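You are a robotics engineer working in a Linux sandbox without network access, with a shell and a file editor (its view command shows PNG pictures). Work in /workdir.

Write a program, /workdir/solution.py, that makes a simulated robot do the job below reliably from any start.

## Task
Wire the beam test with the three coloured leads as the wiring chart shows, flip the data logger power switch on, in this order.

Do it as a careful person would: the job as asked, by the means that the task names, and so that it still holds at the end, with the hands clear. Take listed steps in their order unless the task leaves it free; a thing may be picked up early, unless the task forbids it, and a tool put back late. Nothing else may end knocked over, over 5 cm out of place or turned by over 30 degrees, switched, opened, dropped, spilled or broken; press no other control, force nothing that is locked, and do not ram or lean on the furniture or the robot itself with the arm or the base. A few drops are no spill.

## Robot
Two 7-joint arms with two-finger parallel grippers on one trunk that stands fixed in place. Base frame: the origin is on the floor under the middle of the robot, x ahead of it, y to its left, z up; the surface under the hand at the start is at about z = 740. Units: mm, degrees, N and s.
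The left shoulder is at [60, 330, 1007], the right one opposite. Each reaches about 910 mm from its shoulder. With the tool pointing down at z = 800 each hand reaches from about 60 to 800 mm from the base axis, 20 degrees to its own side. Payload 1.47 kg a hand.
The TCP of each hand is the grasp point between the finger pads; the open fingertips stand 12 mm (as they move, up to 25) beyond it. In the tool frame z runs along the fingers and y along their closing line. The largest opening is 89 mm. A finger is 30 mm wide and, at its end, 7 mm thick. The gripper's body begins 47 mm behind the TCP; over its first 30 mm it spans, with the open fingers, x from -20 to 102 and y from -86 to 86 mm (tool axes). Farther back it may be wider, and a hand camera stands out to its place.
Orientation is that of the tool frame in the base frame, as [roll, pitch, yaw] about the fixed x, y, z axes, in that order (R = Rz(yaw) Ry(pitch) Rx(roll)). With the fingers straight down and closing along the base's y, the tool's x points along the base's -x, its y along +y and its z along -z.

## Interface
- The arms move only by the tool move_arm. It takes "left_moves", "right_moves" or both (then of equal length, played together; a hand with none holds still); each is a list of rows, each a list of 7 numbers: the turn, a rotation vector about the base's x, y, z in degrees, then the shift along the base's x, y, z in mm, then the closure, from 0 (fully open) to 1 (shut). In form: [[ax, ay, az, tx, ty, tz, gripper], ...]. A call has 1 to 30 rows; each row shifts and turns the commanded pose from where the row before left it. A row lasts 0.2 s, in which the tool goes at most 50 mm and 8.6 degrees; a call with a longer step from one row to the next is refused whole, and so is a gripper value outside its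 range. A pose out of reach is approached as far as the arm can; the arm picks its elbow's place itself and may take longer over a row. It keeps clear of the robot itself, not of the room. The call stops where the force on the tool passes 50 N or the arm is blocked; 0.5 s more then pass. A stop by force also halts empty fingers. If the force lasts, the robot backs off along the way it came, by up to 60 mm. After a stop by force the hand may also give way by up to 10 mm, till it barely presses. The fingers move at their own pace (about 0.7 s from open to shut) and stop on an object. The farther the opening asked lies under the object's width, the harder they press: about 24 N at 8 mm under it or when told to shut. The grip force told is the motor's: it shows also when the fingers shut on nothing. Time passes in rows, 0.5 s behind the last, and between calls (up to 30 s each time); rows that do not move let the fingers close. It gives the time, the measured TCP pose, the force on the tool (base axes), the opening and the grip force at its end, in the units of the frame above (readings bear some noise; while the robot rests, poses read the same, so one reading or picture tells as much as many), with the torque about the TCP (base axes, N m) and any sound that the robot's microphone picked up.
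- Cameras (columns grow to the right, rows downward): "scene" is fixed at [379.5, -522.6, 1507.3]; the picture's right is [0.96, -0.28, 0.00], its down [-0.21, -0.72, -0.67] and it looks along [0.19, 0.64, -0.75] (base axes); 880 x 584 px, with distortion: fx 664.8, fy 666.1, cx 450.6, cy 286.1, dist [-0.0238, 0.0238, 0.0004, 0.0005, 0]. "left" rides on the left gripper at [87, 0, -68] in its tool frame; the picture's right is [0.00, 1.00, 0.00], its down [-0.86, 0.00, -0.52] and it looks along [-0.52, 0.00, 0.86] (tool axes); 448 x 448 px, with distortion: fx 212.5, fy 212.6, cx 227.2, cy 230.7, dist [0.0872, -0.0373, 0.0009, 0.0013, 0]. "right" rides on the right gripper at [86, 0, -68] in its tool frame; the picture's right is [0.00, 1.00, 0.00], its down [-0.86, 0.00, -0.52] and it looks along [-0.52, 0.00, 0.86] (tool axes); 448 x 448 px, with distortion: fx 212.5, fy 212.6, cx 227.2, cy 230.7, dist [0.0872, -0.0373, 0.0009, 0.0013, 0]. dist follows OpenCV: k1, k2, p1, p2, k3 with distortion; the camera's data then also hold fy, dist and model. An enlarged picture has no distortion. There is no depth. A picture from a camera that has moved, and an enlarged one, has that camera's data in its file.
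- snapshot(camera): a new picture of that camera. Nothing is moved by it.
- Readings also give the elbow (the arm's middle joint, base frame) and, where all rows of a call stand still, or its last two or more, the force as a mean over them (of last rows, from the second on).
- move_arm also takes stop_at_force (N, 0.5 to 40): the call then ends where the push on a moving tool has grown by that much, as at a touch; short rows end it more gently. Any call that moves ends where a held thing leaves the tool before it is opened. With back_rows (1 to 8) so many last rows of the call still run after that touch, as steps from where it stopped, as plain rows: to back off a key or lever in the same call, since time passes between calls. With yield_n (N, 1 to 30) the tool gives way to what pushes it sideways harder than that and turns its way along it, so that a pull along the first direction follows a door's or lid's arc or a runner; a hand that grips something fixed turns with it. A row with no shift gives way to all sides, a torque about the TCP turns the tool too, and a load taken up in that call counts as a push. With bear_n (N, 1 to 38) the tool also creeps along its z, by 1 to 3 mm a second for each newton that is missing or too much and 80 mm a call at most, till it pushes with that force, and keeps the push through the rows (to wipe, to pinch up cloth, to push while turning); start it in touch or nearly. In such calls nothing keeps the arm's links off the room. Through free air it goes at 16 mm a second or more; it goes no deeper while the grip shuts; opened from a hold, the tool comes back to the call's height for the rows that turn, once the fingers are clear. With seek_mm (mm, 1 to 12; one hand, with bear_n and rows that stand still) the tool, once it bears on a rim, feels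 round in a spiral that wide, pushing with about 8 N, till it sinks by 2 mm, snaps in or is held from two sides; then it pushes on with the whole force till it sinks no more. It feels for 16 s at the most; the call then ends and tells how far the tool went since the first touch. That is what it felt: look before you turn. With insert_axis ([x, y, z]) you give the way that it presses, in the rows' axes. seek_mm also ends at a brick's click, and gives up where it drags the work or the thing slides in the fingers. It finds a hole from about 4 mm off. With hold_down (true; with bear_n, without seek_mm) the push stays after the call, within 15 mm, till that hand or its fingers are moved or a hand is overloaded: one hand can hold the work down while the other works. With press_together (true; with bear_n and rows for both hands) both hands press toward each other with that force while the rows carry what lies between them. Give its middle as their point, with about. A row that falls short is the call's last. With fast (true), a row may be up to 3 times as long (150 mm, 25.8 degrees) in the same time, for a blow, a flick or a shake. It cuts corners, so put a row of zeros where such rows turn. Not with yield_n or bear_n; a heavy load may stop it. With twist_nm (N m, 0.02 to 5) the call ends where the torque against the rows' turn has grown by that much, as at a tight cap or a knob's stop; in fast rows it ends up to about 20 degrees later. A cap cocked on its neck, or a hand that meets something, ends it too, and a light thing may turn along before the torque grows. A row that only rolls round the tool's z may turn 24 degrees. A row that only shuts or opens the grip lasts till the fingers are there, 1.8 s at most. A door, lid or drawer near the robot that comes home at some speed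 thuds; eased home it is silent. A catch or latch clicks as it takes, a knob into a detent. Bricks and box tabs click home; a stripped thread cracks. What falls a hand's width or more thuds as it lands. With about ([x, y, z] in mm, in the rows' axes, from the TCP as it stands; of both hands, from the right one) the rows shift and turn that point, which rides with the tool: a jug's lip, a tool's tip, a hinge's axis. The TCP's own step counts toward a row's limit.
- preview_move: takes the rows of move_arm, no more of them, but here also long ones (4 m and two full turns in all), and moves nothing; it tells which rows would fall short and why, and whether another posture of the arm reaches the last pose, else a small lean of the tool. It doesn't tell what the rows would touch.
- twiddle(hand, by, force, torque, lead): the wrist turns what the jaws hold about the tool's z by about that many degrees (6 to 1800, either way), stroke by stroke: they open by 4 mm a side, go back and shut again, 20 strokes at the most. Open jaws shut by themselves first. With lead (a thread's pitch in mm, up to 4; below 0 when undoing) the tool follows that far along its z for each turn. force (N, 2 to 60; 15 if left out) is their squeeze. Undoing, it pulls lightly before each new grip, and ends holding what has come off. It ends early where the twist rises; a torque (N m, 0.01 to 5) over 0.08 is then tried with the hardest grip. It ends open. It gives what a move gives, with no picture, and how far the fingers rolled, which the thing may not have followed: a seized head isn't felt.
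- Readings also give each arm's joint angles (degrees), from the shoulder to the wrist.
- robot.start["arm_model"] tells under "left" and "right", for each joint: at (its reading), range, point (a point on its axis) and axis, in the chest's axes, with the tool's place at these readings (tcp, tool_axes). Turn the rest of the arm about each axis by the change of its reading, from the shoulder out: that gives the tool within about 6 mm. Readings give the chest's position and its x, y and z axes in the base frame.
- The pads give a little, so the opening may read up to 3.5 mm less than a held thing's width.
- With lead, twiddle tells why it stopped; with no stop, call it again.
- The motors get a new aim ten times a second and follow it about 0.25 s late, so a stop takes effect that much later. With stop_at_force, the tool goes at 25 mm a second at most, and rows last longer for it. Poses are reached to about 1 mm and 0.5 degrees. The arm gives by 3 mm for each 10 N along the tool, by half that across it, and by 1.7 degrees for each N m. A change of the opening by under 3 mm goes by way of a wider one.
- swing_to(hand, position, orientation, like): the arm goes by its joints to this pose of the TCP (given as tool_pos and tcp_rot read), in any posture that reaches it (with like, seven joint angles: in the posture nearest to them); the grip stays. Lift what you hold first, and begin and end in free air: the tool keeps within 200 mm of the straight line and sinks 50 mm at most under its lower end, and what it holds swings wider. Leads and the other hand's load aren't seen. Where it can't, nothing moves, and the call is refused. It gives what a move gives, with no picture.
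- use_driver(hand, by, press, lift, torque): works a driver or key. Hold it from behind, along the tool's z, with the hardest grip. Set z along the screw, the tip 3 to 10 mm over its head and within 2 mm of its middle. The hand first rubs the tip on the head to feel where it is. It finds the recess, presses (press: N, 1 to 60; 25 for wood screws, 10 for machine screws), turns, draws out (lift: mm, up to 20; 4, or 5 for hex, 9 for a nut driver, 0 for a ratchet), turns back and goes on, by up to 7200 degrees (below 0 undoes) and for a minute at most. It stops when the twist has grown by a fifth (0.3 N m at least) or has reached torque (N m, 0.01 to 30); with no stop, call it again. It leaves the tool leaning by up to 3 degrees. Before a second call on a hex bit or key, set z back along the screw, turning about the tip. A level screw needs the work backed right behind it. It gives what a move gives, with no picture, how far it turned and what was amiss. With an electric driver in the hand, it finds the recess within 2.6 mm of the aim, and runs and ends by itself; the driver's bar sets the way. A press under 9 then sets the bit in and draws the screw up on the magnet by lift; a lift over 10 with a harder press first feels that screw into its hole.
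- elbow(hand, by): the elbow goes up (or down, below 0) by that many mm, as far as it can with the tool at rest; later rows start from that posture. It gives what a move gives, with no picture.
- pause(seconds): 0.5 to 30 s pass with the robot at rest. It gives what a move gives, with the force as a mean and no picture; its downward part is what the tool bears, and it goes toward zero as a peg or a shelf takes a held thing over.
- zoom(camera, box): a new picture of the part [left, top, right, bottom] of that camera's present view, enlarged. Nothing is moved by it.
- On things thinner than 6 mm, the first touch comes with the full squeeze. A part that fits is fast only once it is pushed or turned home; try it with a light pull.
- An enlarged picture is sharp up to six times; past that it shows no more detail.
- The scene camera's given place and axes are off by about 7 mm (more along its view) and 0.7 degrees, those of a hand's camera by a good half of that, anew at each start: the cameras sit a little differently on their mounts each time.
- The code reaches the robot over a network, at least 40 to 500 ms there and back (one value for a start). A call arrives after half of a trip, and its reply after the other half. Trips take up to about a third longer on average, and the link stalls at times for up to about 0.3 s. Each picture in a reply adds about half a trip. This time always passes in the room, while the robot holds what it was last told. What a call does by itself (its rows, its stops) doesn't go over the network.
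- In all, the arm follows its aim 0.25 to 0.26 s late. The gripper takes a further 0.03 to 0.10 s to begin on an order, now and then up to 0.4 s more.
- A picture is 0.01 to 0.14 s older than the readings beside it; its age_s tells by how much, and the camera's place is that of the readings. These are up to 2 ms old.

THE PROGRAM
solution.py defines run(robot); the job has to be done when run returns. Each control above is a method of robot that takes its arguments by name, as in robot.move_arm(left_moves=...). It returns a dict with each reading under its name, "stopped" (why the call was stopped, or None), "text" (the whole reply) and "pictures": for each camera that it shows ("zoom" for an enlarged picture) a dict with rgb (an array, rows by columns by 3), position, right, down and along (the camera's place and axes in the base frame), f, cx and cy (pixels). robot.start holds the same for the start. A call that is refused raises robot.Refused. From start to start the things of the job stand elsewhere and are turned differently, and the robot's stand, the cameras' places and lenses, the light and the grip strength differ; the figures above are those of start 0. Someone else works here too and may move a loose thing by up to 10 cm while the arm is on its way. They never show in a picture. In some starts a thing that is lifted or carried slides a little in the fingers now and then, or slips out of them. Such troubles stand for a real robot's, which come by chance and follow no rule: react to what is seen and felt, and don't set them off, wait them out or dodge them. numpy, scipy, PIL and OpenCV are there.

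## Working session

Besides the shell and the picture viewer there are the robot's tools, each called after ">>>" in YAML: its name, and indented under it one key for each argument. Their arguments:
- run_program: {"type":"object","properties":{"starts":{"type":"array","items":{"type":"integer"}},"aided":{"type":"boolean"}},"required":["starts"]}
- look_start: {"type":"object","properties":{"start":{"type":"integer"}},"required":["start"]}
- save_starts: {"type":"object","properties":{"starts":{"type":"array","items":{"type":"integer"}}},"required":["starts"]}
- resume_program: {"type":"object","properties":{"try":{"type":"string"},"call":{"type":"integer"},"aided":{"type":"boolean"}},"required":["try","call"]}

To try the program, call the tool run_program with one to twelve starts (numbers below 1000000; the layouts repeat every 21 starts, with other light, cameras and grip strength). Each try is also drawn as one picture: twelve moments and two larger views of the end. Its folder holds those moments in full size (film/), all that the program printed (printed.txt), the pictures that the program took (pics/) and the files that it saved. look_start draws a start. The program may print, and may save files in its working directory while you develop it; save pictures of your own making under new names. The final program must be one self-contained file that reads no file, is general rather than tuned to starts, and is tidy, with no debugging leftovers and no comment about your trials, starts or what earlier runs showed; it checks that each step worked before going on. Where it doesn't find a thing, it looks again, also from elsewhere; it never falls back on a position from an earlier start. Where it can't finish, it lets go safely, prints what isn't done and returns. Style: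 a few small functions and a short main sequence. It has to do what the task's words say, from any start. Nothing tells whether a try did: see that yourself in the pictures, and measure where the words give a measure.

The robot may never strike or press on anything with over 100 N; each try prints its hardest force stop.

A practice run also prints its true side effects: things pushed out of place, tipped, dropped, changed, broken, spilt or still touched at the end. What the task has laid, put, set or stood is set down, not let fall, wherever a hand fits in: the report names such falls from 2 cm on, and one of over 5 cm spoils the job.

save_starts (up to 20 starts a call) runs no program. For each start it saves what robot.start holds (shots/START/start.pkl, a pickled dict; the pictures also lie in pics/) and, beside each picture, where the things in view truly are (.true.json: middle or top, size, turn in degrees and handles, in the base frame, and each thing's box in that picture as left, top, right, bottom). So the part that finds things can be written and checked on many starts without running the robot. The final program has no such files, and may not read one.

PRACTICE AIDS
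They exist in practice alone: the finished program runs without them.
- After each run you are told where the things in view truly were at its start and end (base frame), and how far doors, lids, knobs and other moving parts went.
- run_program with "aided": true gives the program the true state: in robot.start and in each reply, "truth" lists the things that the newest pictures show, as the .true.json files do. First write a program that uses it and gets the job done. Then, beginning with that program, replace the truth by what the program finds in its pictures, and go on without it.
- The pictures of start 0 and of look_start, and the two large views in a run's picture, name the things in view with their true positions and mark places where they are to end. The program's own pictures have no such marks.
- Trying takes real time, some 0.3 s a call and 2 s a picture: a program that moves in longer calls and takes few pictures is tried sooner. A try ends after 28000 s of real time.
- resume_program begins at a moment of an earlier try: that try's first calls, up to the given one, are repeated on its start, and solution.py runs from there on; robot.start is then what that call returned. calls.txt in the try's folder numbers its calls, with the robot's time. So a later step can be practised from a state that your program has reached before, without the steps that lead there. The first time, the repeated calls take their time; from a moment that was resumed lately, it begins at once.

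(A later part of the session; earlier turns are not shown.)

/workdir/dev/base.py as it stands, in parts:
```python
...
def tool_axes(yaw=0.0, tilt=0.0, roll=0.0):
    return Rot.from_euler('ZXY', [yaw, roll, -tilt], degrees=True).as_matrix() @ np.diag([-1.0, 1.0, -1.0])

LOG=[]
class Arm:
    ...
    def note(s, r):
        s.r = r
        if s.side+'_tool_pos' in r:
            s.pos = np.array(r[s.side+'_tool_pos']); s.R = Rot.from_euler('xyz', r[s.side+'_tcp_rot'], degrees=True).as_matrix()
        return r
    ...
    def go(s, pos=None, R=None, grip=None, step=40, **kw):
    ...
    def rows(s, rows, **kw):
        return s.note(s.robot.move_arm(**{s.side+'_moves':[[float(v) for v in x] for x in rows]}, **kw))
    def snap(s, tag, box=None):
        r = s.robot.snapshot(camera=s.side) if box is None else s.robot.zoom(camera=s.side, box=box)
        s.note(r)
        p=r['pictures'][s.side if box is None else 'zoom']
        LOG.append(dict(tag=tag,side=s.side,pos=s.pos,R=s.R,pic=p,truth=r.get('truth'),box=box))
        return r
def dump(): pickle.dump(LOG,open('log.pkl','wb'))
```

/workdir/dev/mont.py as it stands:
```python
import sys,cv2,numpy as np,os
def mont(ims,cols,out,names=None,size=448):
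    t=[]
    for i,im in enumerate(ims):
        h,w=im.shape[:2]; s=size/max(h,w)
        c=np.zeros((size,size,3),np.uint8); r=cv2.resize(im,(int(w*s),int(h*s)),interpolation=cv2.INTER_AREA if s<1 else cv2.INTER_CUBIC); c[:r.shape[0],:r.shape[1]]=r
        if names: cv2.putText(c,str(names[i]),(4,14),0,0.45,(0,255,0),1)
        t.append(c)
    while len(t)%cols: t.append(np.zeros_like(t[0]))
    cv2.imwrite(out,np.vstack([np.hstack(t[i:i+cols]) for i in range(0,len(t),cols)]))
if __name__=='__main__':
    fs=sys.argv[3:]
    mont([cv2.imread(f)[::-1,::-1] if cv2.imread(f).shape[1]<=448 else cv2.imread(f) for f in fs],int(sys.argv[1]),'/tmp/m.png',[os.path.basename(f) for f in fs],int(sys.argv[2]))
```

```bash
cd /workdir; sed -e 's/ F .* q / q /' $(ls -d runs/*|tail -1)/printed.txt | head -42
```

```text
go err [-0.3 -2.4 -1. ] [0.2 0.4 0.2] right 1.7 [419.7, -302.4, 999.0] [179.8, 19.6, -179.9] q [42.6, -44.9, -31.8, 149.4, -33.2, 54.8, -149.3] None {}
go err [ 1.7 -0.5 -5. ] [-0.   0.1  0.1] left 3.3 [451.7, 249.5, 945.0] [180.0, 19.9, -179.9] q [30.6, -25.6, -17.5, 150.8, -20.8, 35.9, -151.4] None {}
go err [ 2.4 -3.   0.1] [-0.   0.1  0.1] left 4.8 [522.4, 197.0, 900.1] [180.0, 19.9, -179.9] q [34.6, -3.2, -17.5, 139.0, -15.6, 25.7, -149.9] None {}
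elbow left 7.2 [521.9, 197.2, 900.4] [-179.9, 20.0, -179.8] q [107.4, -43.7, -82.2, 133.7, -69.5, 54.2, -114.7] None {}
[171.5, 504.5, 1225.2]
go err [ 0.9 -1.3  0.2] [-0.1 -0.   0. ] left 8.4 [520.9, 188.7, 900.2] [-179.9, 30.0, -179.9] q [103.7, -39.6, -80.7, 139.5, -82.1, 46.1, -103.0] None {}
go err [0.7 1.6 0.2] [-0.2 -0.   0. ] left 10.5 [600.7, 191.6, 850.2] [-179.8, 20.0, -179.9] q [127.5, -48.3, -103.1, 119.1, -75.8, 51.1, -115.9] None {}
go err [0.4 0.6 0.5] [-0.3  0.  -0.1] left 12.2 [640.4, 240.6, 830.5] [-179.7, 20.0, -180.0] q [127.2, -53.1, -107.8, 113.1, -77.7, 49.8, -123.0] None {}
go err [-0.4  3.2  2. ] [-0.2 -0.1  0. ] left 14.2 [639.6, 143.2, 832.0] [-179.8, 20.1, -179.9] q [141.8, -54.4, -109.4, 107.3, -78.4, 54.3, -114.2] None {}
go err [1.1 0.5 0.1] [-0.   0.  -0.1] left 16.6 [601.1, 270.5, 850.1] [-180.0, 20.0, 149.9] q [110.4, -58.6, -97.7, 121.3, -72.1, 49.1, -161.9] None {}
go err [ 1.  -2.1  1.1] [-0.1  0.2 -0.1] left 19.8 [601.0, 127.9, 851.1] [180.0, 19.8, -145.1] q [150.4, -46.0, -111.4, 106.6, -70.3, 66.0, -77.7] None {}
go err [ 1.3 -0.8 -0.7] [ 0.3 -0.  -0.2] left 22.3 [601.3, 189.2, 869.3] [157.8, 23.4, 170.6] q [141.1, -38.6, -108.5, 116.7, -80.1, 64.0, -111.9] None {}
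go err [ 0.2 -0.6  0. ] [-0.2 -0.  -0. ] left 24.6 [600.2, 189.4, 870.0] [-157.9, 23.4, -170.9] q [114.8, -54.8, -100.2, 125.4, -78.2, 32.9, -115.2] None {}
go err [0.5 0.2 0.5] [-0.1  0.1 -0. ] left 26.8 [600.5, 190.2, 900.5] [-179.8, 44.9, -179.9] q [117.8, -35.3, -98.5, 131.0, -107.2, 37.1, -85.1] None {}
go err [ 0.8 -0.3 -0.4] [-0.1  0.1 -0.3] left 29.3 [640.8, 189.7, 899.6] [-179.9, -0.1, 179.7] q [144.8, -54.0, -106.3, 87.0, -52.3, 78.8, -137.6] None {}
go err [ 1.  -1.4  0.3] [0.2 0.  0.2] left 31.2 [601.0, 188.6, 850.3] [179.8, 20.0, -179.9] q [129.5, -44.6, -105.9, 119.0, -72.9, 48.4, -116.4] None {}
pause left 33.5 [600.9, 188.7, 850.2] [179.8, 19.9, 180.0] q [129.5, -44.7, -105.9, 118.9, -72.8, 48.4, -116.6] None {}
go err [ 1.1 -1.2  0.2] [0.2 0.1 0.1] left 35.0 [601.1, 189.8, 850.2] [179.8, 19.9, 180.0] q [129.4, -44.7, -105.8, 118.9, -72.8, 48.4, -116.7] None {}
go err [ 1.1 -2.3  0.2] [0.2 0.1 0.1] left 36.0 [601.1, 189.7, 850.2] [179.8, 19.9, 180.0] q [129.4, -44.7, -105.9, 118.9, -72.8, 48.4, -116.7] None {}
go err [ 0.4 -1.9  0.2] [0.2 0.1 0.1] left 37.0 [600.4, 191.1, 850.2] [179.8, 19.9, 180.0] q [129.0, -44.6, -105.7, 119.2, -72.8, 48.3, -116.8] None {}
go err [ 0.8 -1.1  0.4] [0.2 0.1 0.1] left 38.1 [600.8, 192.9, 850.4] [179.8, 19.9, 180.0] q [128.8, -44.7, -105.7, 119.1, -72.8, 48.3, -117.0] None {}
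go err [ 0.6 -1.2  0.2] [0.2 0.1 0.1] left 39.1 [600.6, 191.8, 850.2] [179.8, 19.9, 180.0] q [128.9, -44.7, -105.7, 119.2, -72.8, 48.3, -116.9] None {}
go err [ 1.3 -1.3 -0.9] [0.2 0.1 0.1] left 40.1 [601.3, 190.7, 849.1] [179.8, 19.9, 180.0] q [129.3, -44.8, -106.0, 118.9, -72.9, 48.3, -116.8] None {}
go err [ 1.2 -1.3 -0.1] [0.2 0.1 0.1] left 41.1 [601.2, 189.7, 849.9] [179.8, 19.9, 180.0] q [129.4, -44.8, -105.9, 118.9, -72.9, 48.4, -116.7] None {}
go err [ 1.  -1.3 -1.4] [0.2 0.1 0.1] left 42.2 [601.0, 188.7, 848.6] [179.8, 19.9, 180.0] q [129.7, -44.8, -106.1, 118.9, -73.0, 48.4, -116.5] None {}
go err [-1.1 -1.8  0.4] [ 0.1 -0.1  0. ] left 44.8 [448.9, 298.2, 950.4] [179.9, 20.1, -180.0] q [71.2, -54.3, -57.1, 147.8, -60.7, 61.1, -130.4] None {}
go err [ 1.6 -0.9  0.7] [-0.3 -0.   0.1] right 46.8 [521.6, -200.9, 900.7] [-179.7, 20.0, -179.8] q [57.6, -4.5, -41.0, 139.2, -19.8, 26.2, -147.6] None {}
elbow right 48.9 [521.2, -200.6, 900.4] [180.0, 20.1, 180.0] q [106.4, -43.1, -82.0, 134.1, -69.1, 53.5, -115.4] None {}
[164.1, -498.9, 1226.7]
go err [-3.  -1.5  1.3] [-0.  -0.  -0.3] right 50.7 [517.0, -11.5, 901.3] [-180.0, 30.0, 179.7] q [149.4, -35.5, -100.5, 120.9, -77.0, 54.6, -89.1] None {}
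go err [-2.2 -0.6  1.9] [-0.  0. -0.] right 52.8 [597.8, -10.6, 851.9] [-180.0, 20.0, 180.0] q [160.9, -51.7, -111.9, 101.0, -74.0, 59.4, -104.1] None {}
go err [-1.2 -1.6  0.7] [ 0.1 -0.   0. ] right 54.5 [638.8, -61.6, 830.7] [179.9, 20.0, 180.0] q [156.4, -54.9, -114.1, 99.2, -76.2, 56.4, -109.8] None {}
go err [ 2.5 -3.  -0.3] [ 0.1 -0.1  0. ] right 57.1 [642.5, 37.0, 829.7] [179.9, 20.1, 180.0] q [173.9, -61.3, -116.5, 83.3, -76.7, 63.0, -107.5] None {}
go err [ 1.5 -0.7 -1.5] [ 0.  -0.4  0.2] right 59.3 [601.5, -90.7, 848.5] [-179.8, 20.4, -149.7] q [139.0, -55.5, -104.3, 112.3, -74.3, 49.4, -142.4] None {}
go err [-0.9 -7.2  0. ] [ 0.2 -0.1  3.6] right 62.5 [599.1, 42.8, 850.0] [179.8, 20.0, 148.5] q [175.4, -78.3, -90.6, 80.7, -97.6, 96.9, -73.8] None {'right hand out of reach, approached as far as the arm can': 'row 9 (row 9: joint 1 at its end (1 is at the shoulder); short by 8.0 mm and 4.0 degrees)'}
go err [ 0.5 -0.4  0.6] [-0.2  0.  -0.1] right 65.5 [600.5, -10.4, 870.6] [158.3, 23.4, 170.9] q [142.7, -86.8, -85.5, 112.0, -106.0, 68.9, -97.1] None {}
go err [ 2.1 -0.9 -0.2] [-0.2 -0.  -0.2] right 67.8 [602.1, -10.9, 869.8] [-157.9, 23.4, -171.1] q [169.7, -70.0, -95.3, 91.3, -98.6, 98.4, -106.0] None {}
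go err [ 1.9 -1.9 -0.3] [-0.1  0.2  0. ] right 69.9 [601.9, -11.9, 899.7] [-179.9, 44.8, -179.9] q [150.1, -70.1, -90.4, 116.0, -117.6, 80.0, -87.5] None {}
go err [ 0.2 -1.8 -1. ] [-0.   0.2  0.2] right 72.5 [640.2, -11.8, 899.0] [180.0, -0.2, -179.8] q [173.2, -76.8, -86.3, 61.8, -79.9, 99.5, -124.0] None {}
go err [ 1.4 -1.4 -0.4] [-0.2 -0.1 -0.2] right 74.5 [601.4, -11.4, 849.6] [-179.8, 20.1, 179.9] q [156.0, -77.8, -89.5, 99.9, -97.6, 83.9, -102.7] None {}
pause right 76.8 [601.7, -11.1, 849.9] [-179.8, 20.0, 179.9] q [156.1, -77.9, -89.5, 99.7, -97.5, 83.9, -102.8] None {}
go err [ 1.3 -0.4 -0.2] [-0.2  0.  -0.2] right 78.3 [601.3, -9.4, 849.8] [-179.8, 20.0, 179.9] q [156.4, -77.8, -89.5, 99.5, -97.5, 83.9, -102.7] None {}
```

```bash
cd /workdir/dev; cat > vis0.py <<'EOF'
import numpy as np, cv2, pickle
from scipy.spatial.transform import Rotation as Rot
from scipy.optimize import least_squares
from scipy.ndimage import map_coordinates

class View:
    def __init__(self, picture, mount=np.zeros(6)):
        self.rgb = np.ascontiguousarray(picture["rgb"], np.uint8)
        f = picture["f"]
        self.lens = np.array([[f, 0, picture["cx"]], [0, picture.get("fy", f), picture["cy"]], [0, 0, 1]])
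        self.dist = np.array(picture.get("dist", np.zeros(5)), float)
        self.given_axes = Rot.from_matrix(np.array([picture[k] for k in ("right", "down", "along")]).T).as_matrix()
        self.given_place = np.array(picture["position"], float)
        self.correct(mount)
    def correct(self, mount):
        self.place = self.given_place + self.given_axes @ mount[:3]
        self.axes = self.given_axes @ Rot.from_rotvec(mount[3:6], degrees=True).as_matrix()
    def rays(self, px):
        xy = cv2.undistortPoints(np.asarray(px, float).reshape(-1, 1, 2), self.lens, self.dist).reshape(-1, 2)
        d = np.c_[xy, np.ones(len(xy))] @ self.axes.T
        return d / np.linalg.norm(d, axis=1, keepdims=True)
    def pixels(self, pts):
        c = (np.asarray(pts, float) - self.place) @ self.axes
        z = np.maximum(c[..., 2], 1e-3)
        x, y = np.clip(c[..., 0] / z,-1.2,1.2), np.clip(c[..., 1] / z,-1.2,1.2)
        k1, k2, p1, p2, k3 = self.dist
        r2 = x * x + y * y
        k = 1 + r2 * (k1 + r2 * (k2 + r2 * k3))
        u = x * k + 2 * p1 * x * y + p2 * (r2 + 2 * x * x)
        v = y * k + p1 * (r2 + 2 * y * y) + 2 * p2 * x * y
        return np.stack([u * self.lens[0, 0] + self.lens[0, 2], v * self.lens[1, 1] + self.lens[1, 2]], -1)

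def find_rings(view, normal=np.array([1.,0,0]), hole=(0.15,0.55)):
    K=3
    grey = cv2.resize(cv2.cvtColor(view.rgb,cv2.COLOR_RGB2GRAY), None, fx=K, fy=K, interpolation=cv2.INTER_CUBIC)
    across=np.cross([0,0,1],normal); across/=np.linalg.norm(across); B=np.array([across,np.cross(normal,across),normal])
    found=[]
    for level in range(40, 230, 10):
        cs, h = cv2.findContours((grey > level).astype(np.uint8), cv2.RETR_CCOMP, cv2.CHAIN_APPROX_NONE)
        if h is None: continue
        for c, (_, _, child, parent) in zip(cs, h[0]):
            if child < 0 or not 50 < len(c) < 1500: continue
            out=[]
            for cc in (c,cs[child]):
                d = view.rays((cc + 0.5) / K - 0.5) @ B.T
                p = d[:, :2] / np.maximum(d[:, 2:],0.05)
                s = np.linalg.lstsq(np.c_[2 * p, np.ones(len(p))], (p * p).sum(1), rcond=None)[0][:2]
                r = np.linalg.norm(p - s, axis=1)
                out.append((s,r.mean(),r.std()/r.mean()))
            (m,r,e),(m2,r2,e2)=out
            if e<0.06 and hole[0]<r2/r<hole[1] and np.linalg.norm(m-m2)<0.15*r: found.append([*m,r,e,r2/r])
    found=np.array(found).reshape(-1,5); rings=[]
    while len(found):
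        same=np.linalg.norm(found[:,:2]-found[0,:2],axis=1)<found[0,2]
        m=np.median(found[same],0)
        if same.sum()>1: rings.append([*view.pixels(view.place+np.array([*m[:2],1])@B*100),*m[2:],same.sum()])
        found=found[~same]
    return np.array(rings).reshape(-1,6)
EOF
cat > t1.py <<'EOF'
from vis0 import *
import time
np.set_printoptions(precision=2,suppress=True,linewidth=150)
L=pickle.load(open('../runs/004_start0/log.pkl','rb'))
for l in L[:3]+L[13:16]:
    v=View(l['pic']); t=time.time(); r=find_rings(v); d=v.rays(r[:,:2]); k=(700-v.place[0])
    P=v.place+d*k/d[:,:1]
    print(l['side'],time.time()-t); print(np.c_[P[:,1:],r[:,2]*k,r[:,3:]][np.argsort(-P[:,1])])
for l in L:
    v=View(l['pic']);print(l['R'].T@(v.place-l['pos']),Rot.from_matrix(l['R'].T@v.axes).as_euler('xyz',degrees=True),len(find_rings(v)))
EOF
python3 t1.py
```

```text
left 0.12088298797607422
[[324.19 792.38  10.48   0.02   0.39   8.  ]
 [244.48 792.02  10.13   0.02   0.43   7.  ]
 [131.   791.44  10.24   0.01   0.41   7.  ]
 [ 59.5  791.1   10.15   0.02   0.42   6.  ]
 [-38.85 790.56  10.45   0.02   0.37   9.  ]
 [-88.55 790.35  10.45   0.02   0.39   9.  ]]
left 0.08349227905273438
[[323.89 792.69  10.25   0.01   0.41   8.  ]
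 [244.29 792.26  10.29   0.01   0.4    8.  ]
 [130.95 791.54  10.25   0.01   0.41   8.  ]
 [ 59.48 791.19  10.27   0.01   0.41   9.  ]]
left 0.07803535461425781
[[244.71 792.15  10.29   0.01   0.4    7.  ]
 [131.47 791.44  10.31   0.01   0.39   9.  ]]
right 0.08095479011535645
[[ 233.74  796.68    9.93    0.02    0.42    4.  ]
 [ 122.96  796.7    10.06    0.02    0.39    5.  ]
 [  52.87  796.66    9.86    0.02    0.43    4.  ]
 [ -32.11  901.56    5.55    0.05    0.47    2.  ]
 [ -43.72  796.62    9.97    0.02    0.42    5.  ]
 [ -92.61  796.68   10.01    0.02    0.42    5.  ]
 [-141.55  796.61   10.03    0.02    0.39    6.  ]]
right 0.07452511787414551
[[ 122.6   796.     10.07    0.01    0.39    7.  ]
 [  53.13  795.95   10.06    0.01    0.4     7.  ]
 [ -42.54  796.01   10.34    0.01    0.36    8.  ]
 [ -90.61  795.93   10.09    0.04    0.38    7.  ]
 [-139.59  796.17   10.2     0.01    0.37    8.  ]]
right 0.07700896263122559
[[ 50.91 795.58  10.     0.01   0.39   8.  ]
 [-40.51 827.69   6.33   0.02   0.53   2.  ]
 [-43.83 795.6   10.18   0.01   0.36   8.  ]
 [-91.92 795.69  10.14   0.01   0.37   7.  ]]
[ 85.79   0.17 -68.01] [-31.11   0.05  89.99] 6
[ 86.96   0.04 -68.37] [-31.18   0.03  90.01] 4
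[ 87.     1.04 -68.28] [-31.17   0.15  89.92] 2
[ 86.65   0.94 -68.45] [-31.09   0.02  90.02] 2
[ 86.53  -0.02 -68.42] [-31.11   0.01  90.01] 5
[ 86.23   0.98 -68.03] [-31.21   0.05  90.1 ] 4
[ 86.28   0.72 -67.81] [-31.15   0.05  89.88] 3
[ 86.3    0.66 -68.33] [-31.14   0.08  89.93] 6
[ 86.18  -0.35 -68.65] [-31.21   0.08  90.35] 4
[ 86.82   0.23 -68.25] [-31.19   0.18  89.9 ] 4
[ 87.05   0.92 -68.4 ] [-31.02   0.02  90.08] 4
[ 86.73   0.54 -68.3 ] [-31.1    0.04  90.  ] 4
[ 86.59   0.74 -68.67] [-31.12   0.04  89.99] 4
[ 86.11  -0.17 -67.85] [-31.19   0.23  89.89] 7
[ 86.16  -0.9  -67.65] [-31.21   0.14  90.02] 5
[ 85.86  -0.58 -67.01] [-31.21   0.01  90.04] 4
[ 86.58  -0.08 -67.78] [-31.13   0.01  90.02] 2
[ 86.48  -2.32 -67.68] [-30.98  -0.03  90.26] 5
[ 83.91  -1.46 -66.83] [-31.28  -0.03  90.04] 4
[ 85.93  -0.64 -67.72] [-31.15   0.01  89.97] 5
[ 86.75   0.6  -67.22] [-31.15   0.05  89.98] 4
[ 86.93  -1.03 -66.59] [-31.1    0.04  89.97] 6
[ 86.04  -0.   -68.8 ] [-31.31  -0.05  89.97] 5
[ 86.02  -0.22 -67.58] [-31.06   0.09  90.01] 5
[ 86.42  -0.52 -67.21] [-31.13   0.09  90.02] 5
[ 86.32  -0.52 -67.49] [-31.14   0.09  90.01] 5
```

```bash
cd /workdir/dev; cat > t2.py <<'EOF'
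from vis0 import *
np.set_printoptions(precision=2,suppress=True,linewidth=150)
L=pickle.load(open('../runs/004_start0/log.pkl','rb'))
Y=np.array([318,240,127,56,-41,-90,-139.])
for side in('left','right'):
    obs=[]
    for l in L:
        if l['side']!=side: continue
        v=View(l['pic']); r=find_rings(v); d=v.rays(r[:,:2]); k=(700-v.place[0]); P=v.place+d*k/d[:,:1]
        ok=(abs(P[:,2]-794)<10); ids=abs(P[ok,1:2]-Y).argmin(1); obs.append((v,ids,r[ok,:2],r[ok,2]))
    def f(x,sp=False):
        o=[]
        for v,ids,px,_ in obs:
            v.correct(x[:6]); o.append((v.pixels(x[6:].reshape(-1,3)[ids])-px))
        if sp: return o
        return np.r_[np.concatenate(o).ravel()/0.15,x[:3]/4,x[3:6]/0.4,(x[6:]-x0[6:])/100]
    x0=np.r_[np.zeros(6),np.c_[np.full(7,700),Y,np.full(7,794)].ravel()]
    s=least_squares(f,x0); sd=np.sqrt(np.diag(np.linalg.inv(s.jac.T@s.jac)))
    print(side,s.x[:6],sd[:6]); print(np.c_[s.x[6:].reshape(-1,3),sd[6:].reshape(-1,3)])
    for o,(v,ids,px,r) in zip(f(s.x,True),obs): print(o.mean(0),o.std(0),r*(s.x[6::3][ids]-v.place[0]))
EOF
python3 t2.py
```

```text
left [ 0.45  0.97 -2.86 -0.26 -0.02 -0.27] [0.25 0.21 0.14 0.04 0.04 0.03]
[[ 699.64  325.37  794.93    0.18    0.18    0.18]
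 [ 699.22  245.24  795.15    0.16    0.16    0.16]
 [ 699.87  131.34  794.78    0.16    0.16    0.16]
 [ 699.71   59.68  794.87    0.18    0.18    0.19]
 [ 699.29  -38.59  795.01    0.91    0.91    0.44]
 [ 700.36  -89.37  794.58    0.45    0.53    0.27]
 [ 701.03 -140.3   794.35    0.8     1.33    0.45]]
[0.03 0.07] [0.05 0.04] [10.5  10.54 10.54 10.31 10.17 10.21]
[ 0.01 -0.09] [0.08 0.04] [10.33 10.32 10.34 10.32]
[-0.18 -0.03] [0.05 0.03] [10.34 10.4 ]
[-0.26  0.13] [0.4  0.09] [10.26  9.58]
[-0.03 -0.02] [0.05 0.08] [10.2  10.24 10.87 10.45 10.3 ]
[ 0.09 -0.  ] [0.16 0.06] [10.44 10.36 10.2 ]
[ 0.21 -0.11] [0.1  0.04] [10.44 10.34 10.27]
[0.1  0.04] [0.13 0.04] [10.63 10.42 10.44 10.58 10.55 10.32]
[-0.11 -0.1 ] [0.05 0.08] [10.39 10.4  10.31 10.36]
[-0.1   0.03] [0.15 0.1 ] [10.44 10.28 10.34 10.58]
[0.16 0.07] [0.06 0.06] [10.44 10.4  10.46 10.39]
[0.07 0.1 ] [0.09 0.07] [10.31 10.48 10.26 10.42]
[-0.07 -0.1 ] [0.08 0.04] [10.31 10.39 10.28 10.43]
right [ 1.3  -2.74 -5.35 -0.04  0.42  0.13] [0.23 0.21 0.13 0.03 0.04 0.03]
[[ 698.52  319.01  796.13   37.55   91.12   16.98]
 [ 700.12  243.36  795.55    0.43    0.49    0.26]
 [ 701.3   130.45  794.64    0.19    0.18    0.18]
 [ 700.69   58.16  794.64    0.17    0.16    0.15]
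 [ 700.47  -40.65  794.42    0.17    0.15    0.16]
 [ 700.51  -90.41  794.21    0.16    0.16    0.15]
 [ 701.13 -140.78  793.76    0.33    0.26    0.2 ]]
[0.11 0.05] [0.1  0.02] [10.28 10.19 10.23 10.32 10.14 10.09]
[-0.03 -0.12] [0.14 0.09] [10.54 10.4  10.66 10.42 10.38]
[ 0.02 -0.07] [0.13 0.06] [10.53 10.58 10.4 ]
[-0.   0.1] [0.01 0.01] [10.6  10.45]
[-0.04 -0.07] [0.04 0.07] [10.57 10.46 10.2  10.49  9.93]
[ 0.04 -0.15] [0.11 0.09] [10.79 10.71 10.55 10.4 ]
[0.08 0.01] [0.04 0.07] [10.53 10.51 10.32 10.47 10.3 ]
[0.18 0.03] [0.04 0.04] [10.5  10.49 10.53 10.48]
[-0.02  0.  ] [0.06 0.09] [10.61 10.63 10.54 10.41 10.22]
[ 0.01 -0.1 ] [0.09 0.09] [10.42 10.3  10.31 10.13  9.91]
[-0.11  0.09] [0.03 0.04] [10.58 10.61 10.55 10.44]
[0.   0.15] [0.04 0.04] [10.51 10.55 10.55 10.55]
[-0.14  0.13] [0.22 0.09] [10.62 10.51 10.62 10.46  9.87]
```

```bash
cd /workdir; cat dev/base.py > solution.py; cat >> solution.py <<'EOF'
def plugs(r):
    for t in r['truth']:
        if 'plug' in t['name'] and 'red' in t['name']: print('   ',t)
def look_at(A,tag,pt,half):
    A.snap(tag); p=LOG[-1]['pic']; d=np.array(pt)-p['position']; z=d@p['along']
    u,v=p['cx']+p['f']*(d@p['right'])/z,p['cy']+p['f']*(d@p['down'])/z
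    return A.snap(tag,[int(u-half),int(v-half),int(u+half),int(v+half)])
def run(robot):
    L,R=Arm(robot,'left'),Arm(robot,'right')
    R.go([420,-300,1000],tool_axes(0,20))
    L.go([520,250,900],tool_axes(10,20))
    L.note(robot.elbow(hand='left',by=-50))
    L.go([630,315,800],tool_axes(0,0),0.6); look_at(L,'top',[555,315,759],85)
    L.go([570,315,810],tool_axes(0,20),0.6); look_at(L,'top',[555,315,759],75)
    L.go([595,330,800],tool_axes(0,0),0.84)
    r=L.go([595,330,765],step=2,stop_at_force=3); print(r['text'])
    L.go([595,330,800],tool_axes(0,0),0.6)
    r=L.go([595,330,765],step=2,stop_at_force=3)
    L.go([595,330,830])
    A=tool_axes(52,20); d=np.array([np.cos(.907),np.sin(.907),0]); c=np.array([637,362,759])-4*d
    g=c-A@[2,0,20]+[0,0,2]
    L.go(g+[0,0,45],A); look_at(L,'hover',c,50)
    L.go(g+[0,0,8]); L.go(g-[0,0,8],step=2,stop_at_force=3); L.go(L.pos+[0,0,3]); look_at(L,'down',c,50)
    L.go(grip=1); plugs(look_at(L,'shut',c,50))
    L.go(L.cp+[0,0,36]); plugs(look_at(L,'up',c+[0,0,36],50))
    A=tool_axes(0,20); c=np.array([640,245,795])
    L.go([*(c-A@[2,0,20])[:2],L.cp[2]],A,step=15);  plugs(look_at(L,'pre',c,50))
    R.go([500,-100,900],tool_axes(0,20))
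    R.note(robot.elbow(hand='right',by=-60))
    R.go([560,60,830],tool_axes(40,30)); look_at(R,'side',c,38)
    dump()
EOF
```

```text
(no output)
```

>>> run_program:
  starts: [0]
  aided: true

```text
start 0: the program ran to its end; ended at 46 s after 36 calls; force stops 0; side effects: bt red a is still touched; picture: runs/005_start0/film.png
truly, at the start (base frame, mm): red signal lead middle [625.0, 235.0, 755.0]; red plug middle [637.0, 362.0, 759.0], turned -38.0 degrees; red plug middle [638.0, 108.0, 759.0], turned -142.0 degrees; blue signal lead middle [625.0, -105.0, 755.0]; blue plug middle [637.0, 22.0, 759.0], turned -38.0 degrees; blue plug middle [638.0, -232.0, 759.0], turned -142.0 degrees; yellow signal lead middle [546.0, 62.0, 754.0]; yellow plug middle [555.0, 311.0, 759.0], turned 0.0 degrees; yellow plug middle [555.0, -181.0, 759.0], turned 180.0 degrees; data logger power switch middle [686.0, -195.0, 783.0], turned to -0.0 degrees (shut 0.0, open 44.0); beam test board middle [640.0, 65.0, 813.0], turned -90.0 degrees
truly, at the end (base frame, mm): red signal lead middle [594.0, 154.0, 773.0]; red plug middle [643.0, 245.0, 795.0], turned -89.0 degrees; red plug middle [639.0, 55.0, 760.0], turned -98.0 degrees; blue signal lead middle [625.0, -105.0, 755.0]; blue plug middle [638.0, 22.0, 760.0], turned -39.0 degrees; blue plug middle [638.0, -232.0, 760.0], turned -142.0 degrees; yellow signal lead middle [546.0, 62.0, 754.0]; yellow plug middle [555.0, 311.0, 760.0], turned 0.0 degrees; yellow plug middle [555.0, -181.0, 760.0], turned 180.0 degrees; data logger power switch middle [686.0, -195.0, 783.0], turned to 0.0 degrees (shut 0.0, open 44.0); beam test board middle [640.0, 65.0, 813.0], turned -90.0 degrees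; wiring chart middle [890.0, 90.0, 873.0], turned -91.0 degrees; red t-shirt middle [886.0, 435.0, 751.0], its own corners (two of the hem, then the upper outer ends) [[862.0, 555.0, 753.0], [927.0, 553.0, 749.0], [956.0, 467.0, 749.0], [813.0, 468.0, 751.0]], the middle of its top edge [883.0, 560.0, 748.0], 28% lying open
truly, parts that move: data logger power switch turns from 0 (shut) to 44 (open) degrees: -0 at the start, -0 to -0 on the way, 0 at the end
6, 0.4, 0.8] [-0.02, 0.01, 0.01] w 35.5 0.1 q [135.4, -43.6, -127.2, 110.5, -71.8, 51.0, -78.8] stopped in row 6 (left hand): the force on the tool changed by as much as was asked; the commanded pose now lies on the row's line, as far along as the tool got {'stopped in row 6 (left hand)': "the force on the tool changed by as much as was asked; the commanded pose now lies on the row's line, as far along as the tool got"}
go err [ 0.1  1.2 -0.7] [0. 0. 0.] left 29.4 [630.7, 355.6, 782.7] [179.9, 19.9, -128.1] F [-0.5, 0.1, 0.3] [-0.02, -0.01, 0.03] w 35.5 0.1 q [135.1, -43.4, -126.9, 110.6, -71.5, 51.1, -79.1] None {}
go err [ 0.1  1.2 -0.9] [0.1 0.1 0. ] left 31.8 [630.7, 355.6, 782.5] [179.8, 19.9, -128.1] F [0.5, 0.0, -0.2] [-0.01, -0.08, 0.02] w 15.2 24.1 q [135.1, -43.4, -126.9, 110.6, -71.5, 51.1, -79.1] None {}
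    {'name': 'red plug', 'centre': [635.0, 362.0, 760.0], 'size': [15.0, 15.0, 68.0], 'yaw': -37.0, 'tilt': 90, 'foot_top_z': [749.0, 770.0]}
    {'name': 'red plug', 'centre': [638.0, 108.0, 760.0], 'size': [15.0, 15.0, 68.0], 'yaw': -142.0, 'tilt': 90, 'foot_top_z': [750.0, 769.0]}
go err [ 0.4 -1.1 -0.4] [0. 0. 0.] left 33.8 [631.0, 353.3, 819.0] [179.9, 19.9, -128.1] F [-0.1, 0.5, -1.2] [-0.02, -0.04, -0.02] w 14.5 24.0 q [132.5, -40.1, -122.7, 110.7, -67.2, 53.7, -82.2] None {}
    {'name': 'red plug', 'centre': [636.0, 359.0, 795.0], 'size': [15.0, 15.0, 68.0], 'yaw': -37.0, 'tilt': 89, 'foot_top_z': [784.0, 806.0]}
    {'name': 'red plug', 'centre': [638.0, 108.0, 760.0], 'size': [15.0, 15.0, 68.0], 'yaw': -142.0, 'tilt': 90, 'foot_top_z': [750.0, 769.0]}
go err [ 1.1  0.  -0.5] [ 0.2 -0.1 -0.2] left 37.2 [636.1, 245.0, 818.9] [179.8, 20.1, 179.7] F [0.0, 0.2, 0.7] [0.02, 0.01, 0.01] w 14.5 23.7 q [129.9, -47.3, -114.4, 114.6, -74.1, 43.1, -123.5] None {}
    {'name': 'red plug', 'centre': [643.0, 245.0, 795.0], 'size': [15.0, 15.0, 68.0], 'yaw': -89.0, 'tilt': 89, 'foot_top_z': [784.0, 806.0]}
    {'name': 'red plug', 'centre': [639.0, 55.0, 759.0], 'size': [15.0, 15.0, 68.0], 'yaw': -99.0, 'tilt': 90, 'foot_top_z': [751.0, 768.0]}
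go err [-1.8 -3.   0.4] [-0.1  0.3 -0. ] right 40.2 [498.2, -103.0, 900.4] [-179.9, 19.7, 180.0] F [0.4, -0.6, 0.6] [-0.03, 0.04, 0.02] w 88.8 0.0 q [57.6, 0.0, -28.0, 134.6, -19.9, 29.7, -134.4] None {}
go err [ 0.9 -1.4  0.1] [-0.3  0.4 -0.1] right 44.8 [560.9, 58.6, 830.1] [-180.0, 29.5, -140.1] F [-0.5, -0.9, 0.5] [-0.01, 0.04, 0.03] w 88.8 0.1 q [158.0, -58.2, -110.8, 108.6, -88.3, 40.7, -129.8] None {}
```

```bash
cd /workdir; D=$(ls -d runs/*|tail -1); head -36 $D/printed.txt | grep -v '^left_\|^right_'; python3 dev/mont.py 4 448 $D/pics/*zoom.png; tail -12 $D/calls.txt
```

```text
go err [-1.  -1.8 -1.1] [0.1 0.3 0. ] right 1.9 [419.0, -301.8, 998.9] [179.9, 19.7, 180.0] F [-0.4, 0.0, 0.5] [-0.01, 0.04, -0.01] w 88.8 0.0 q [42.4, -44.9, -31.6, 149.6, -33.3, 54.7, -149.0] None {}
go err [-0.8 -1.2 -2.8] [ 0.   0.3 -0.1] left 3.7 [519.2, 248.8, 897.2] [179.9, 19.7, -170.1] F [0.2, 0.2, -0.3] [0.02, 0.05, -0.02] w 88.8 0.0 q [30.1, -5.3, -18.8, 141.3, -19.9, 26.7, -142.4] None {}
go err [0.2 0.4 1.5] [-0.1 -0.   0.1] left 7.6 [630.2, 315.4, 801.5] [-179.9, 0.0, -179.9] F [0.3, 0.6, 1.0] [0.04, 0.02, 0.04] w 35.9 0.1 q [130.6, -55.1, -114.6, 99.5, -55.7, 64.4, -145.6] None {}
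go err [-0.4 -0.3 -0.4] [ 0.1 -0.  -0.2] left 10.2 [569.6, 314.7, 809.6] [179.9, 20.0, 179.8] F [-0.6, 0.2, 0.3] [-0.01, 0.01, 0.01] w 35.9 0.0 q [110.4, -41.1, -109.4, 130.2, -76.7, 35.3, -125.6] None {}
go err [-0.1  1.  -0.5] [-0.   0.3  0.2] left 12.5 [594.9, 331.0, 799.5] [180.0, -0.3, -179.8] F [0.3, -0.1, -0.7] [0.01, 0.04, 0.01] w 13.3 0.0 q [123.2, -51.9, -112.2, 108.5, -55.9, 61.7, -144.9] None {}
go err [-0.2 -0.1 16.3] [-0.1 -0.   0.1] left 15.7 [594.8, 329.9, 781.3] [-179.9, 0.0, -179.9] F [-0.4, 0.3, 1.3] [0.0, -0.02, 0.02] w 13.3 0.0 q [124.0, -53.5, -113.9, 108.9, -58.1, 59.9, -143.8] stopped in row 12 (left hand): the force on the tool changed by as much as was asked; the commanded pose now lies on the row's line, as far along as the tool got {'stopped in row 12 (left hand)': "the force on the tool changed by as much as was asked; the commanded pose now lies on the row's line, as far along as the tool got"}
time_s: 15.7
left joints allow a turn about the tool's z of: [30.0, -350.0]
chest position: [-0.0, -0.1, 1007.0]
chest axes: [[1.0, 0.0, 0.0], [0.0, 1.0, 0.0], [0.0, 0.0, 1.0]]
stopped in row 12 (left hand): the force on the tool changed by as much as was asked; the commanded pose now lies on the row's line, as far along as the tool got
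go err [-0.8  0.9  0.2] [-0.1 -0.   0.1] left 17.2 [594.2, 330.9, 800.2] [-179.9, 0.0, -179.9] F [0.0, -0.5, -0.1] [0.01, 0.02, -0.01] w 35.5 0.1 q [122.6, -52.1, -111.6, 108.9, -56.3, 61.7, -144.6] None {}
go err [ 0.4  0.  15.3] [-0.1 -0.   0.1] left 20.7 [595.4, 330.0, 780.3] [-179.9, 0.0, -179.9] F [-1.0, 0.4, 1.1] [-0.02, 0.02, 0.01] w 35.5 0.1 q [124.0, -54.0, -113.8, 108.6, -58.5, 60.2, -143.6] stopped in row 13 (left hand): the force on the tool changed by as much as was asked; the commanded pose now lies on the row's line, as far along as the tool got {'stopped in row 13 (left hand)': "the force on the tool changed by as much as was asked; the commanded pose now lies on the row's line, as far along as the tool got"}
go err [-0.8 -0.8  0. ] [0.1 0.  0. ] left 21.9 [594.2, 329.2, 830.0] [180.0, 0.0, -179.9] F [0.0, 0.3, 0.3] [0.0, -0.05, 0.03] w 35.5 0.0 q [121.0, -50.4, -108.0, 108.3, -54.1, 64.7, -145.5] None {}
go err [-0.6  0.3  0.2] [ 0.1  0.1 -0.1] left 24.1 [630.9, 355.2, 825.7] [179.8, 20.0, -128.2] F [-0.3, 0.3, -0.3] [0.04, -0.01, -0.04] w 35.5 0.2 q [131.7, -39.3, -122.1, 110.9, -66.5, 53.9, -82.9] None {}
go err [-1.1  0.1  1.2] [ 0.   0.2 -0. ] left 26.3 [630.4, 355.0, 789.7] [179.8, 19.9, -128.1] F [0.4, -0.4, -0.3] [0.0, 0.03, 0.01] w 35.5 0.1 q [134.0, -43.3, -125.3, 110.6, -71.3, 52.3, -79.4] None {}
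go err [-0.9 -0.5  7.9] [-0.   0.1 -0.1] left 28.4 [630.6, 354.4, 780.4] [179.9, 19.9, -128.1] F [0.6, 0.4, 0.8] [-0.02, 0.01, 0.01] w 35.5 0.1 q [135.4, -43.6, -127.2, 110.5, -71.8, 51.0, -78.8] stopped in row 6 (left hand): the force on the tool changed by as much as was asked; the commanded pose now lies on the row's line, as far along as the tool got {'stopped in row 6 (left hand)': "the force on the tool changed by as much as was asked; the commanded pose now lies on the row's line, as far along as the tool got"}
go err [ 0.1  1.2 -0.7] [0. 0. 0.] left 29.4 [630.7, 355.6, 782.7] [179.9, 19.9, -128.1] F [-0.5, 0.1, 0.3] [-0.02, -0.01, 0.03] w 35.5 0.1 q [135.1, -43.4, -126.9, 110.6, -71.5, 51.1, -79.1] None {}
go err [ 0.1  1.2 -0.9] [0.1 0.1 0. ] left 31.8 [630.7, 355.6, 782.5] [179.8, 19.9, -128.1] F [0.5, 0.0, -0.2] [-0.01, -0.08, 0.02] w 15.2 24.1 q [135.1, -43.4, -126.9, 110.6, -71.5, 51.1, -79.1] None {}
    {'name': 'red plug', 'centre': [635.0, 362.0, 760.0], 'size': [15.0, 15.0, 68.0], 'yaw': -37.0, 'tilt': 90, 'foot_top_z': [749.0, 770.0]}
25 32.6 s zoom
26 33.8 s move_arm
27 34.1 s snapshot
28 34.6 s zoom
29 37.2 s move_arm
30 37.6 s snapshot
31 38.1 s zoom
32 40.2 s move_arm
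33 42.8 s elbow
34 44.8 s move_arm
35 45.1 s snapshot
36 45.6 s zoom
```

View /tmp/m.png

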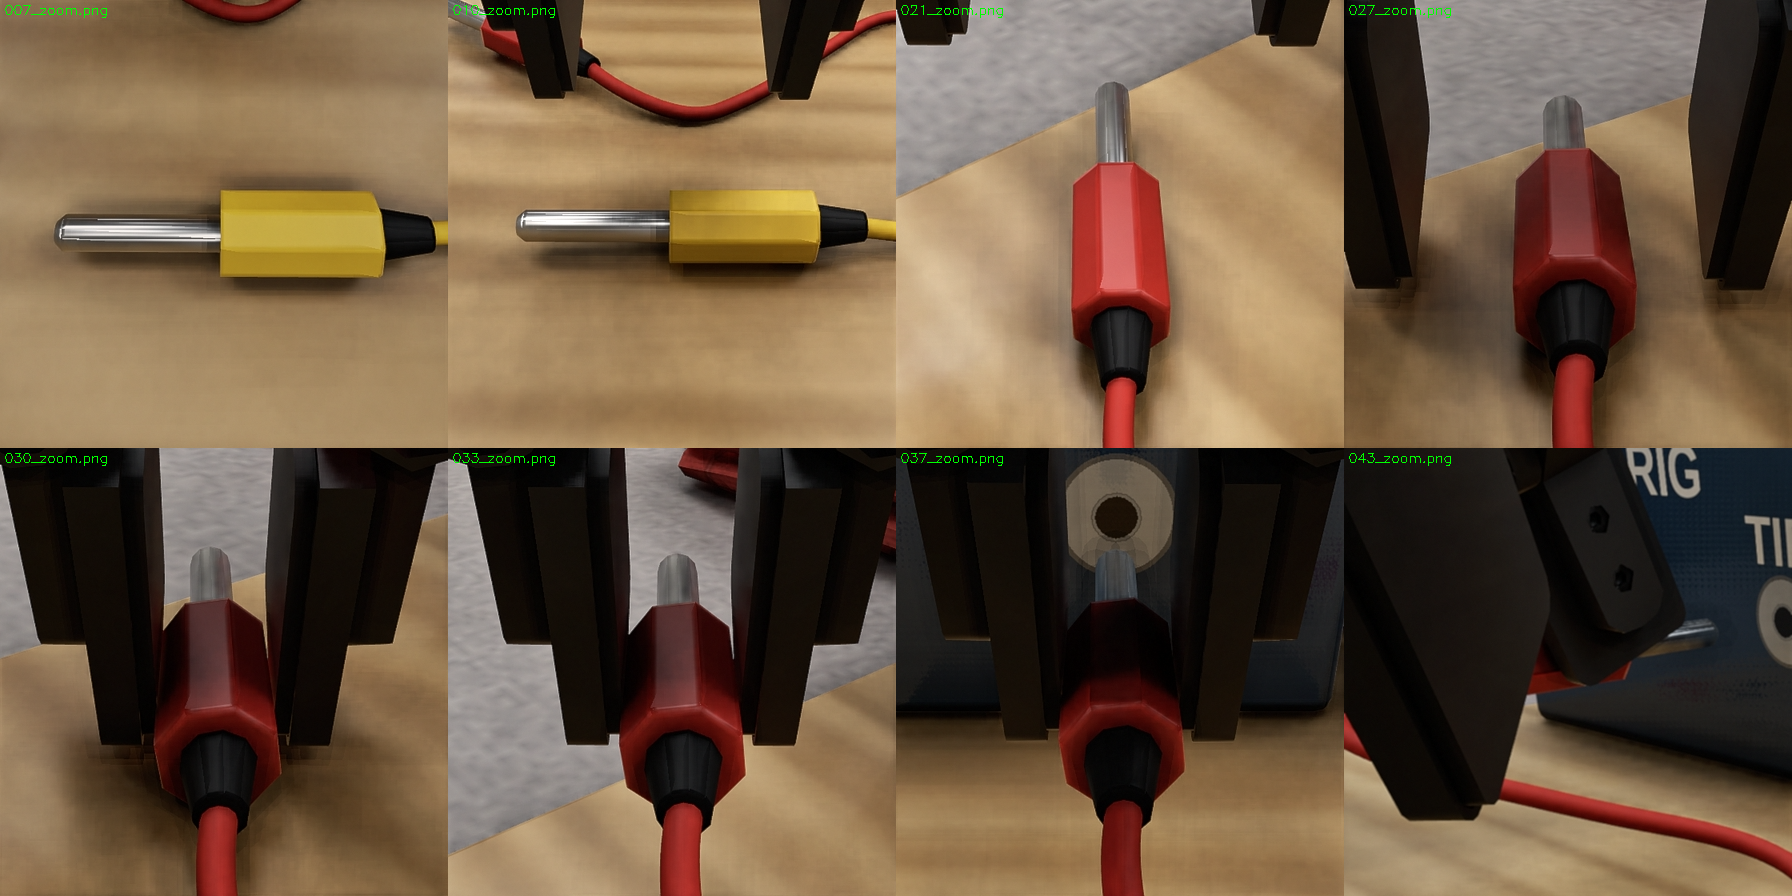

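```bash
cd /workdir; cat dev/base.py > solution.py; cat >> solution.py <<'EOF'
def plugs(r):
    print('   ',[(t['centre'],t['yaw'],t['tilt']) for t in r['truth'] if t['name']=='red plug'][:1])
def brief(A):
    r=A.r; print(r['left_tool_pos'],r['left_ft_force'],r['left_gripper_width'],(r['stopped'] or '')[:60],[l for l in r['text'].split('\n') if not l.startswith(('left_','right_','chest','time','left joints','stopped'))])
def run(robot):
    L=Arm(robot,'left'); L.grip=1
    L.rows([[0,0,0,6,0,0,1]]*3+[[0]*6+[1]]*3); brief(L); plugs(L.snap('z',[177,135,277,235]))
    for i in range(13):
        L.rows([[0,0,0,1.5,0,0,1]]*2+[[0]*6+[1]]*3); brief(L)
        if i%3==0: plugs(L.snap('z',[177,135,277,235]))
        if L.r['left_ft_force'][0]<-20: break
    plugs(L.snap('z',[177,135,277,235]))
    for i in range(8):
        L.rows([[0,0,0,-.75,0,0,1]]*2+[[0]*6+[1]]*3); brief(L)
    plugs(L.snap('z',[177,135,277,235]))
    dump()
EOF
```

```text
(no output)
```

>>> resume_program:
  try: "005_start0"
  call: 29
  aided: true

```text
start 0: the program crashed; ended at 42 s after 4 calls; force stops 0; side effects: bt red a is still touched; picture: runs/006_start0/film.png
truly, at the start (base frame, mm): red signal lead middle [625.0, 235.0, 755.0]; red plug middle [637.0, 362.0, 759.0], turned -38.0 degrees; red plug middle [638.0, 108.0, 759.0], turned -142.0 degrees; blue signal lead middle [625.0, -105.0, 755.0]; blue plug middle [637.0, 22.0, 759.0], turned -38.0 degrees; blue plug middle [638.0, -232.0, 759.0], turned -142.0 degrees; yellow signal lead middle [546.0, 62.0, 754.0]; yellow plug middle [555.0, 311.0, 759.0], turned 0.0 degrees; yellow plug middle [555.0, -181.0, 759.0], turned 180.0 degrees; data logger power switch middle [686.0, -195.0, 783.0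], turned to -0.0 degrees (shut 0.0, open 44.0); beam test board middle [640.0, 65.0, 813.0], turned -90.0 degrees
truly, at the end (base frame, mm): red signal lead middle [602.0, 152.0, 772.0]; red plug middle [665.0, 245.0, 794.0], turned -89.0 degrees; red plug middle [639.0, 54.0, 759.0], turned -97.0 degrees; blue signal lead middle [625.0, -105.0, 755.0]; blue plug middle [638.0, 22.0, 759.0], turned -39.0 degrees; blue plug middle [638.0, -232.0, 760.0], turned -142.0 degrees; yellow signal lead middle [546.0, 62.0, 754.0]; yellow plug middle [555.0, 311.0, 760.0], turned 0.0 degrees; yellow plug middle [555.0, -181.0, 760.0], turned 180.0 degrees; data logger power switch middle [686.0, -195.0, 783.0], turned to 0.0 degrees (shut 0.0, open 44.0); beam test board middle [640.0, 65.0, 813.0], turned -90.0 degrees; wiring chart middle [890.0, 90.0, 873.0], turned -91.0 degrees; red t-shirt middle [886.0, 435.0, 751.0], its own corners (two of the hem, then the upper outer ends) [[862.0, 555.0, 753.0], [927.0, 553.0, 749.0], [956.0, 467.0, 749.0], [813.0, 468.0, 751.0]], the middle of its top edge [883.0, 560.0, 748.0], 28% lying open
truly, parts that move: data logger power switch turns from 0 (shut) to 44 (open) degrees: -0 at the start, -0 to -0 on the way, 0 at the end
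[653.7, 244.8, 817.8] [0.5, 0.0, -0.2] 14.6  []
    [([661.0, 245.0, 794.0], -89.0, 89)]
[657.1, 245.3, 818.0] [-0.2, 0.3, -0.8] 14.6  []
    [([665.0, 245.0, 794.0], -89.0, 89)]
Traceback (most recent call last):
  File "solution.py", line 50, in run
    if L.r['left_ft_force'][0]<-20: break
       ~~~^^^^^^^^^^^^^^^^^
KeyError: 'left_ft_force'
```

```bash
cd /workdir; D=$(ls -d runs/*|tail -1); head -8 $D/printed.txt ; python3 dev/mont.py 4 360 $D/pics/*zoom.png
```

```text
[653.7, 244.8, 817.8] [0.5, 0.0, -0.2] 14.6  []
    [([661.0, 245.0, 794.0], -89.0, 89)]
[657.1, 245.3, 818.0] [-0.2, 0.3, -0.8] 14.6  []
    [([665.0, 245.0, 794.0], -89.0, 89)]
Traceback (most recent call last):
```

View /tmp/m.png

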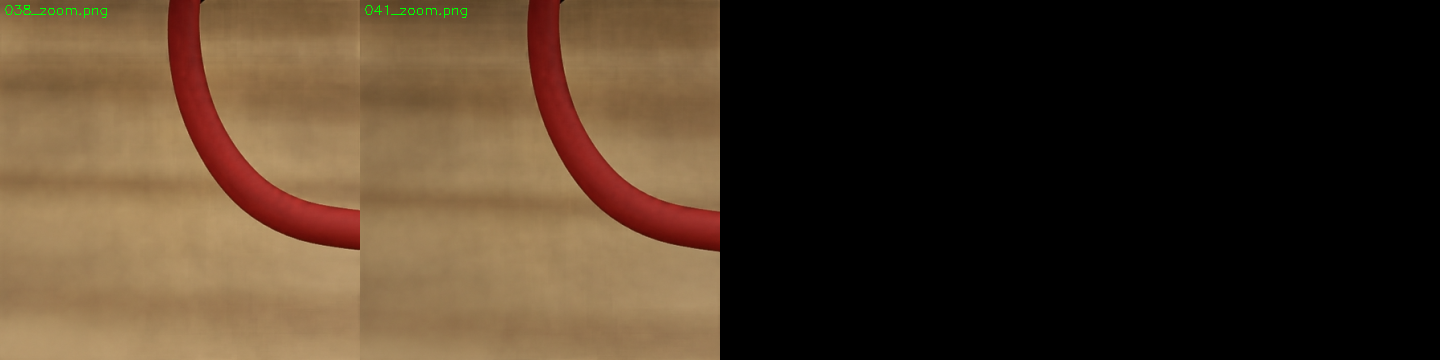

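```bash
cd /workdir; sed -i 's/\[177,135,277,235\]/[177,240,277,340]/g; s/^        s.r = r$/        if "time_s" in r: s.r = r/' solution.py dev/base.py
```

```text
(no output)
```

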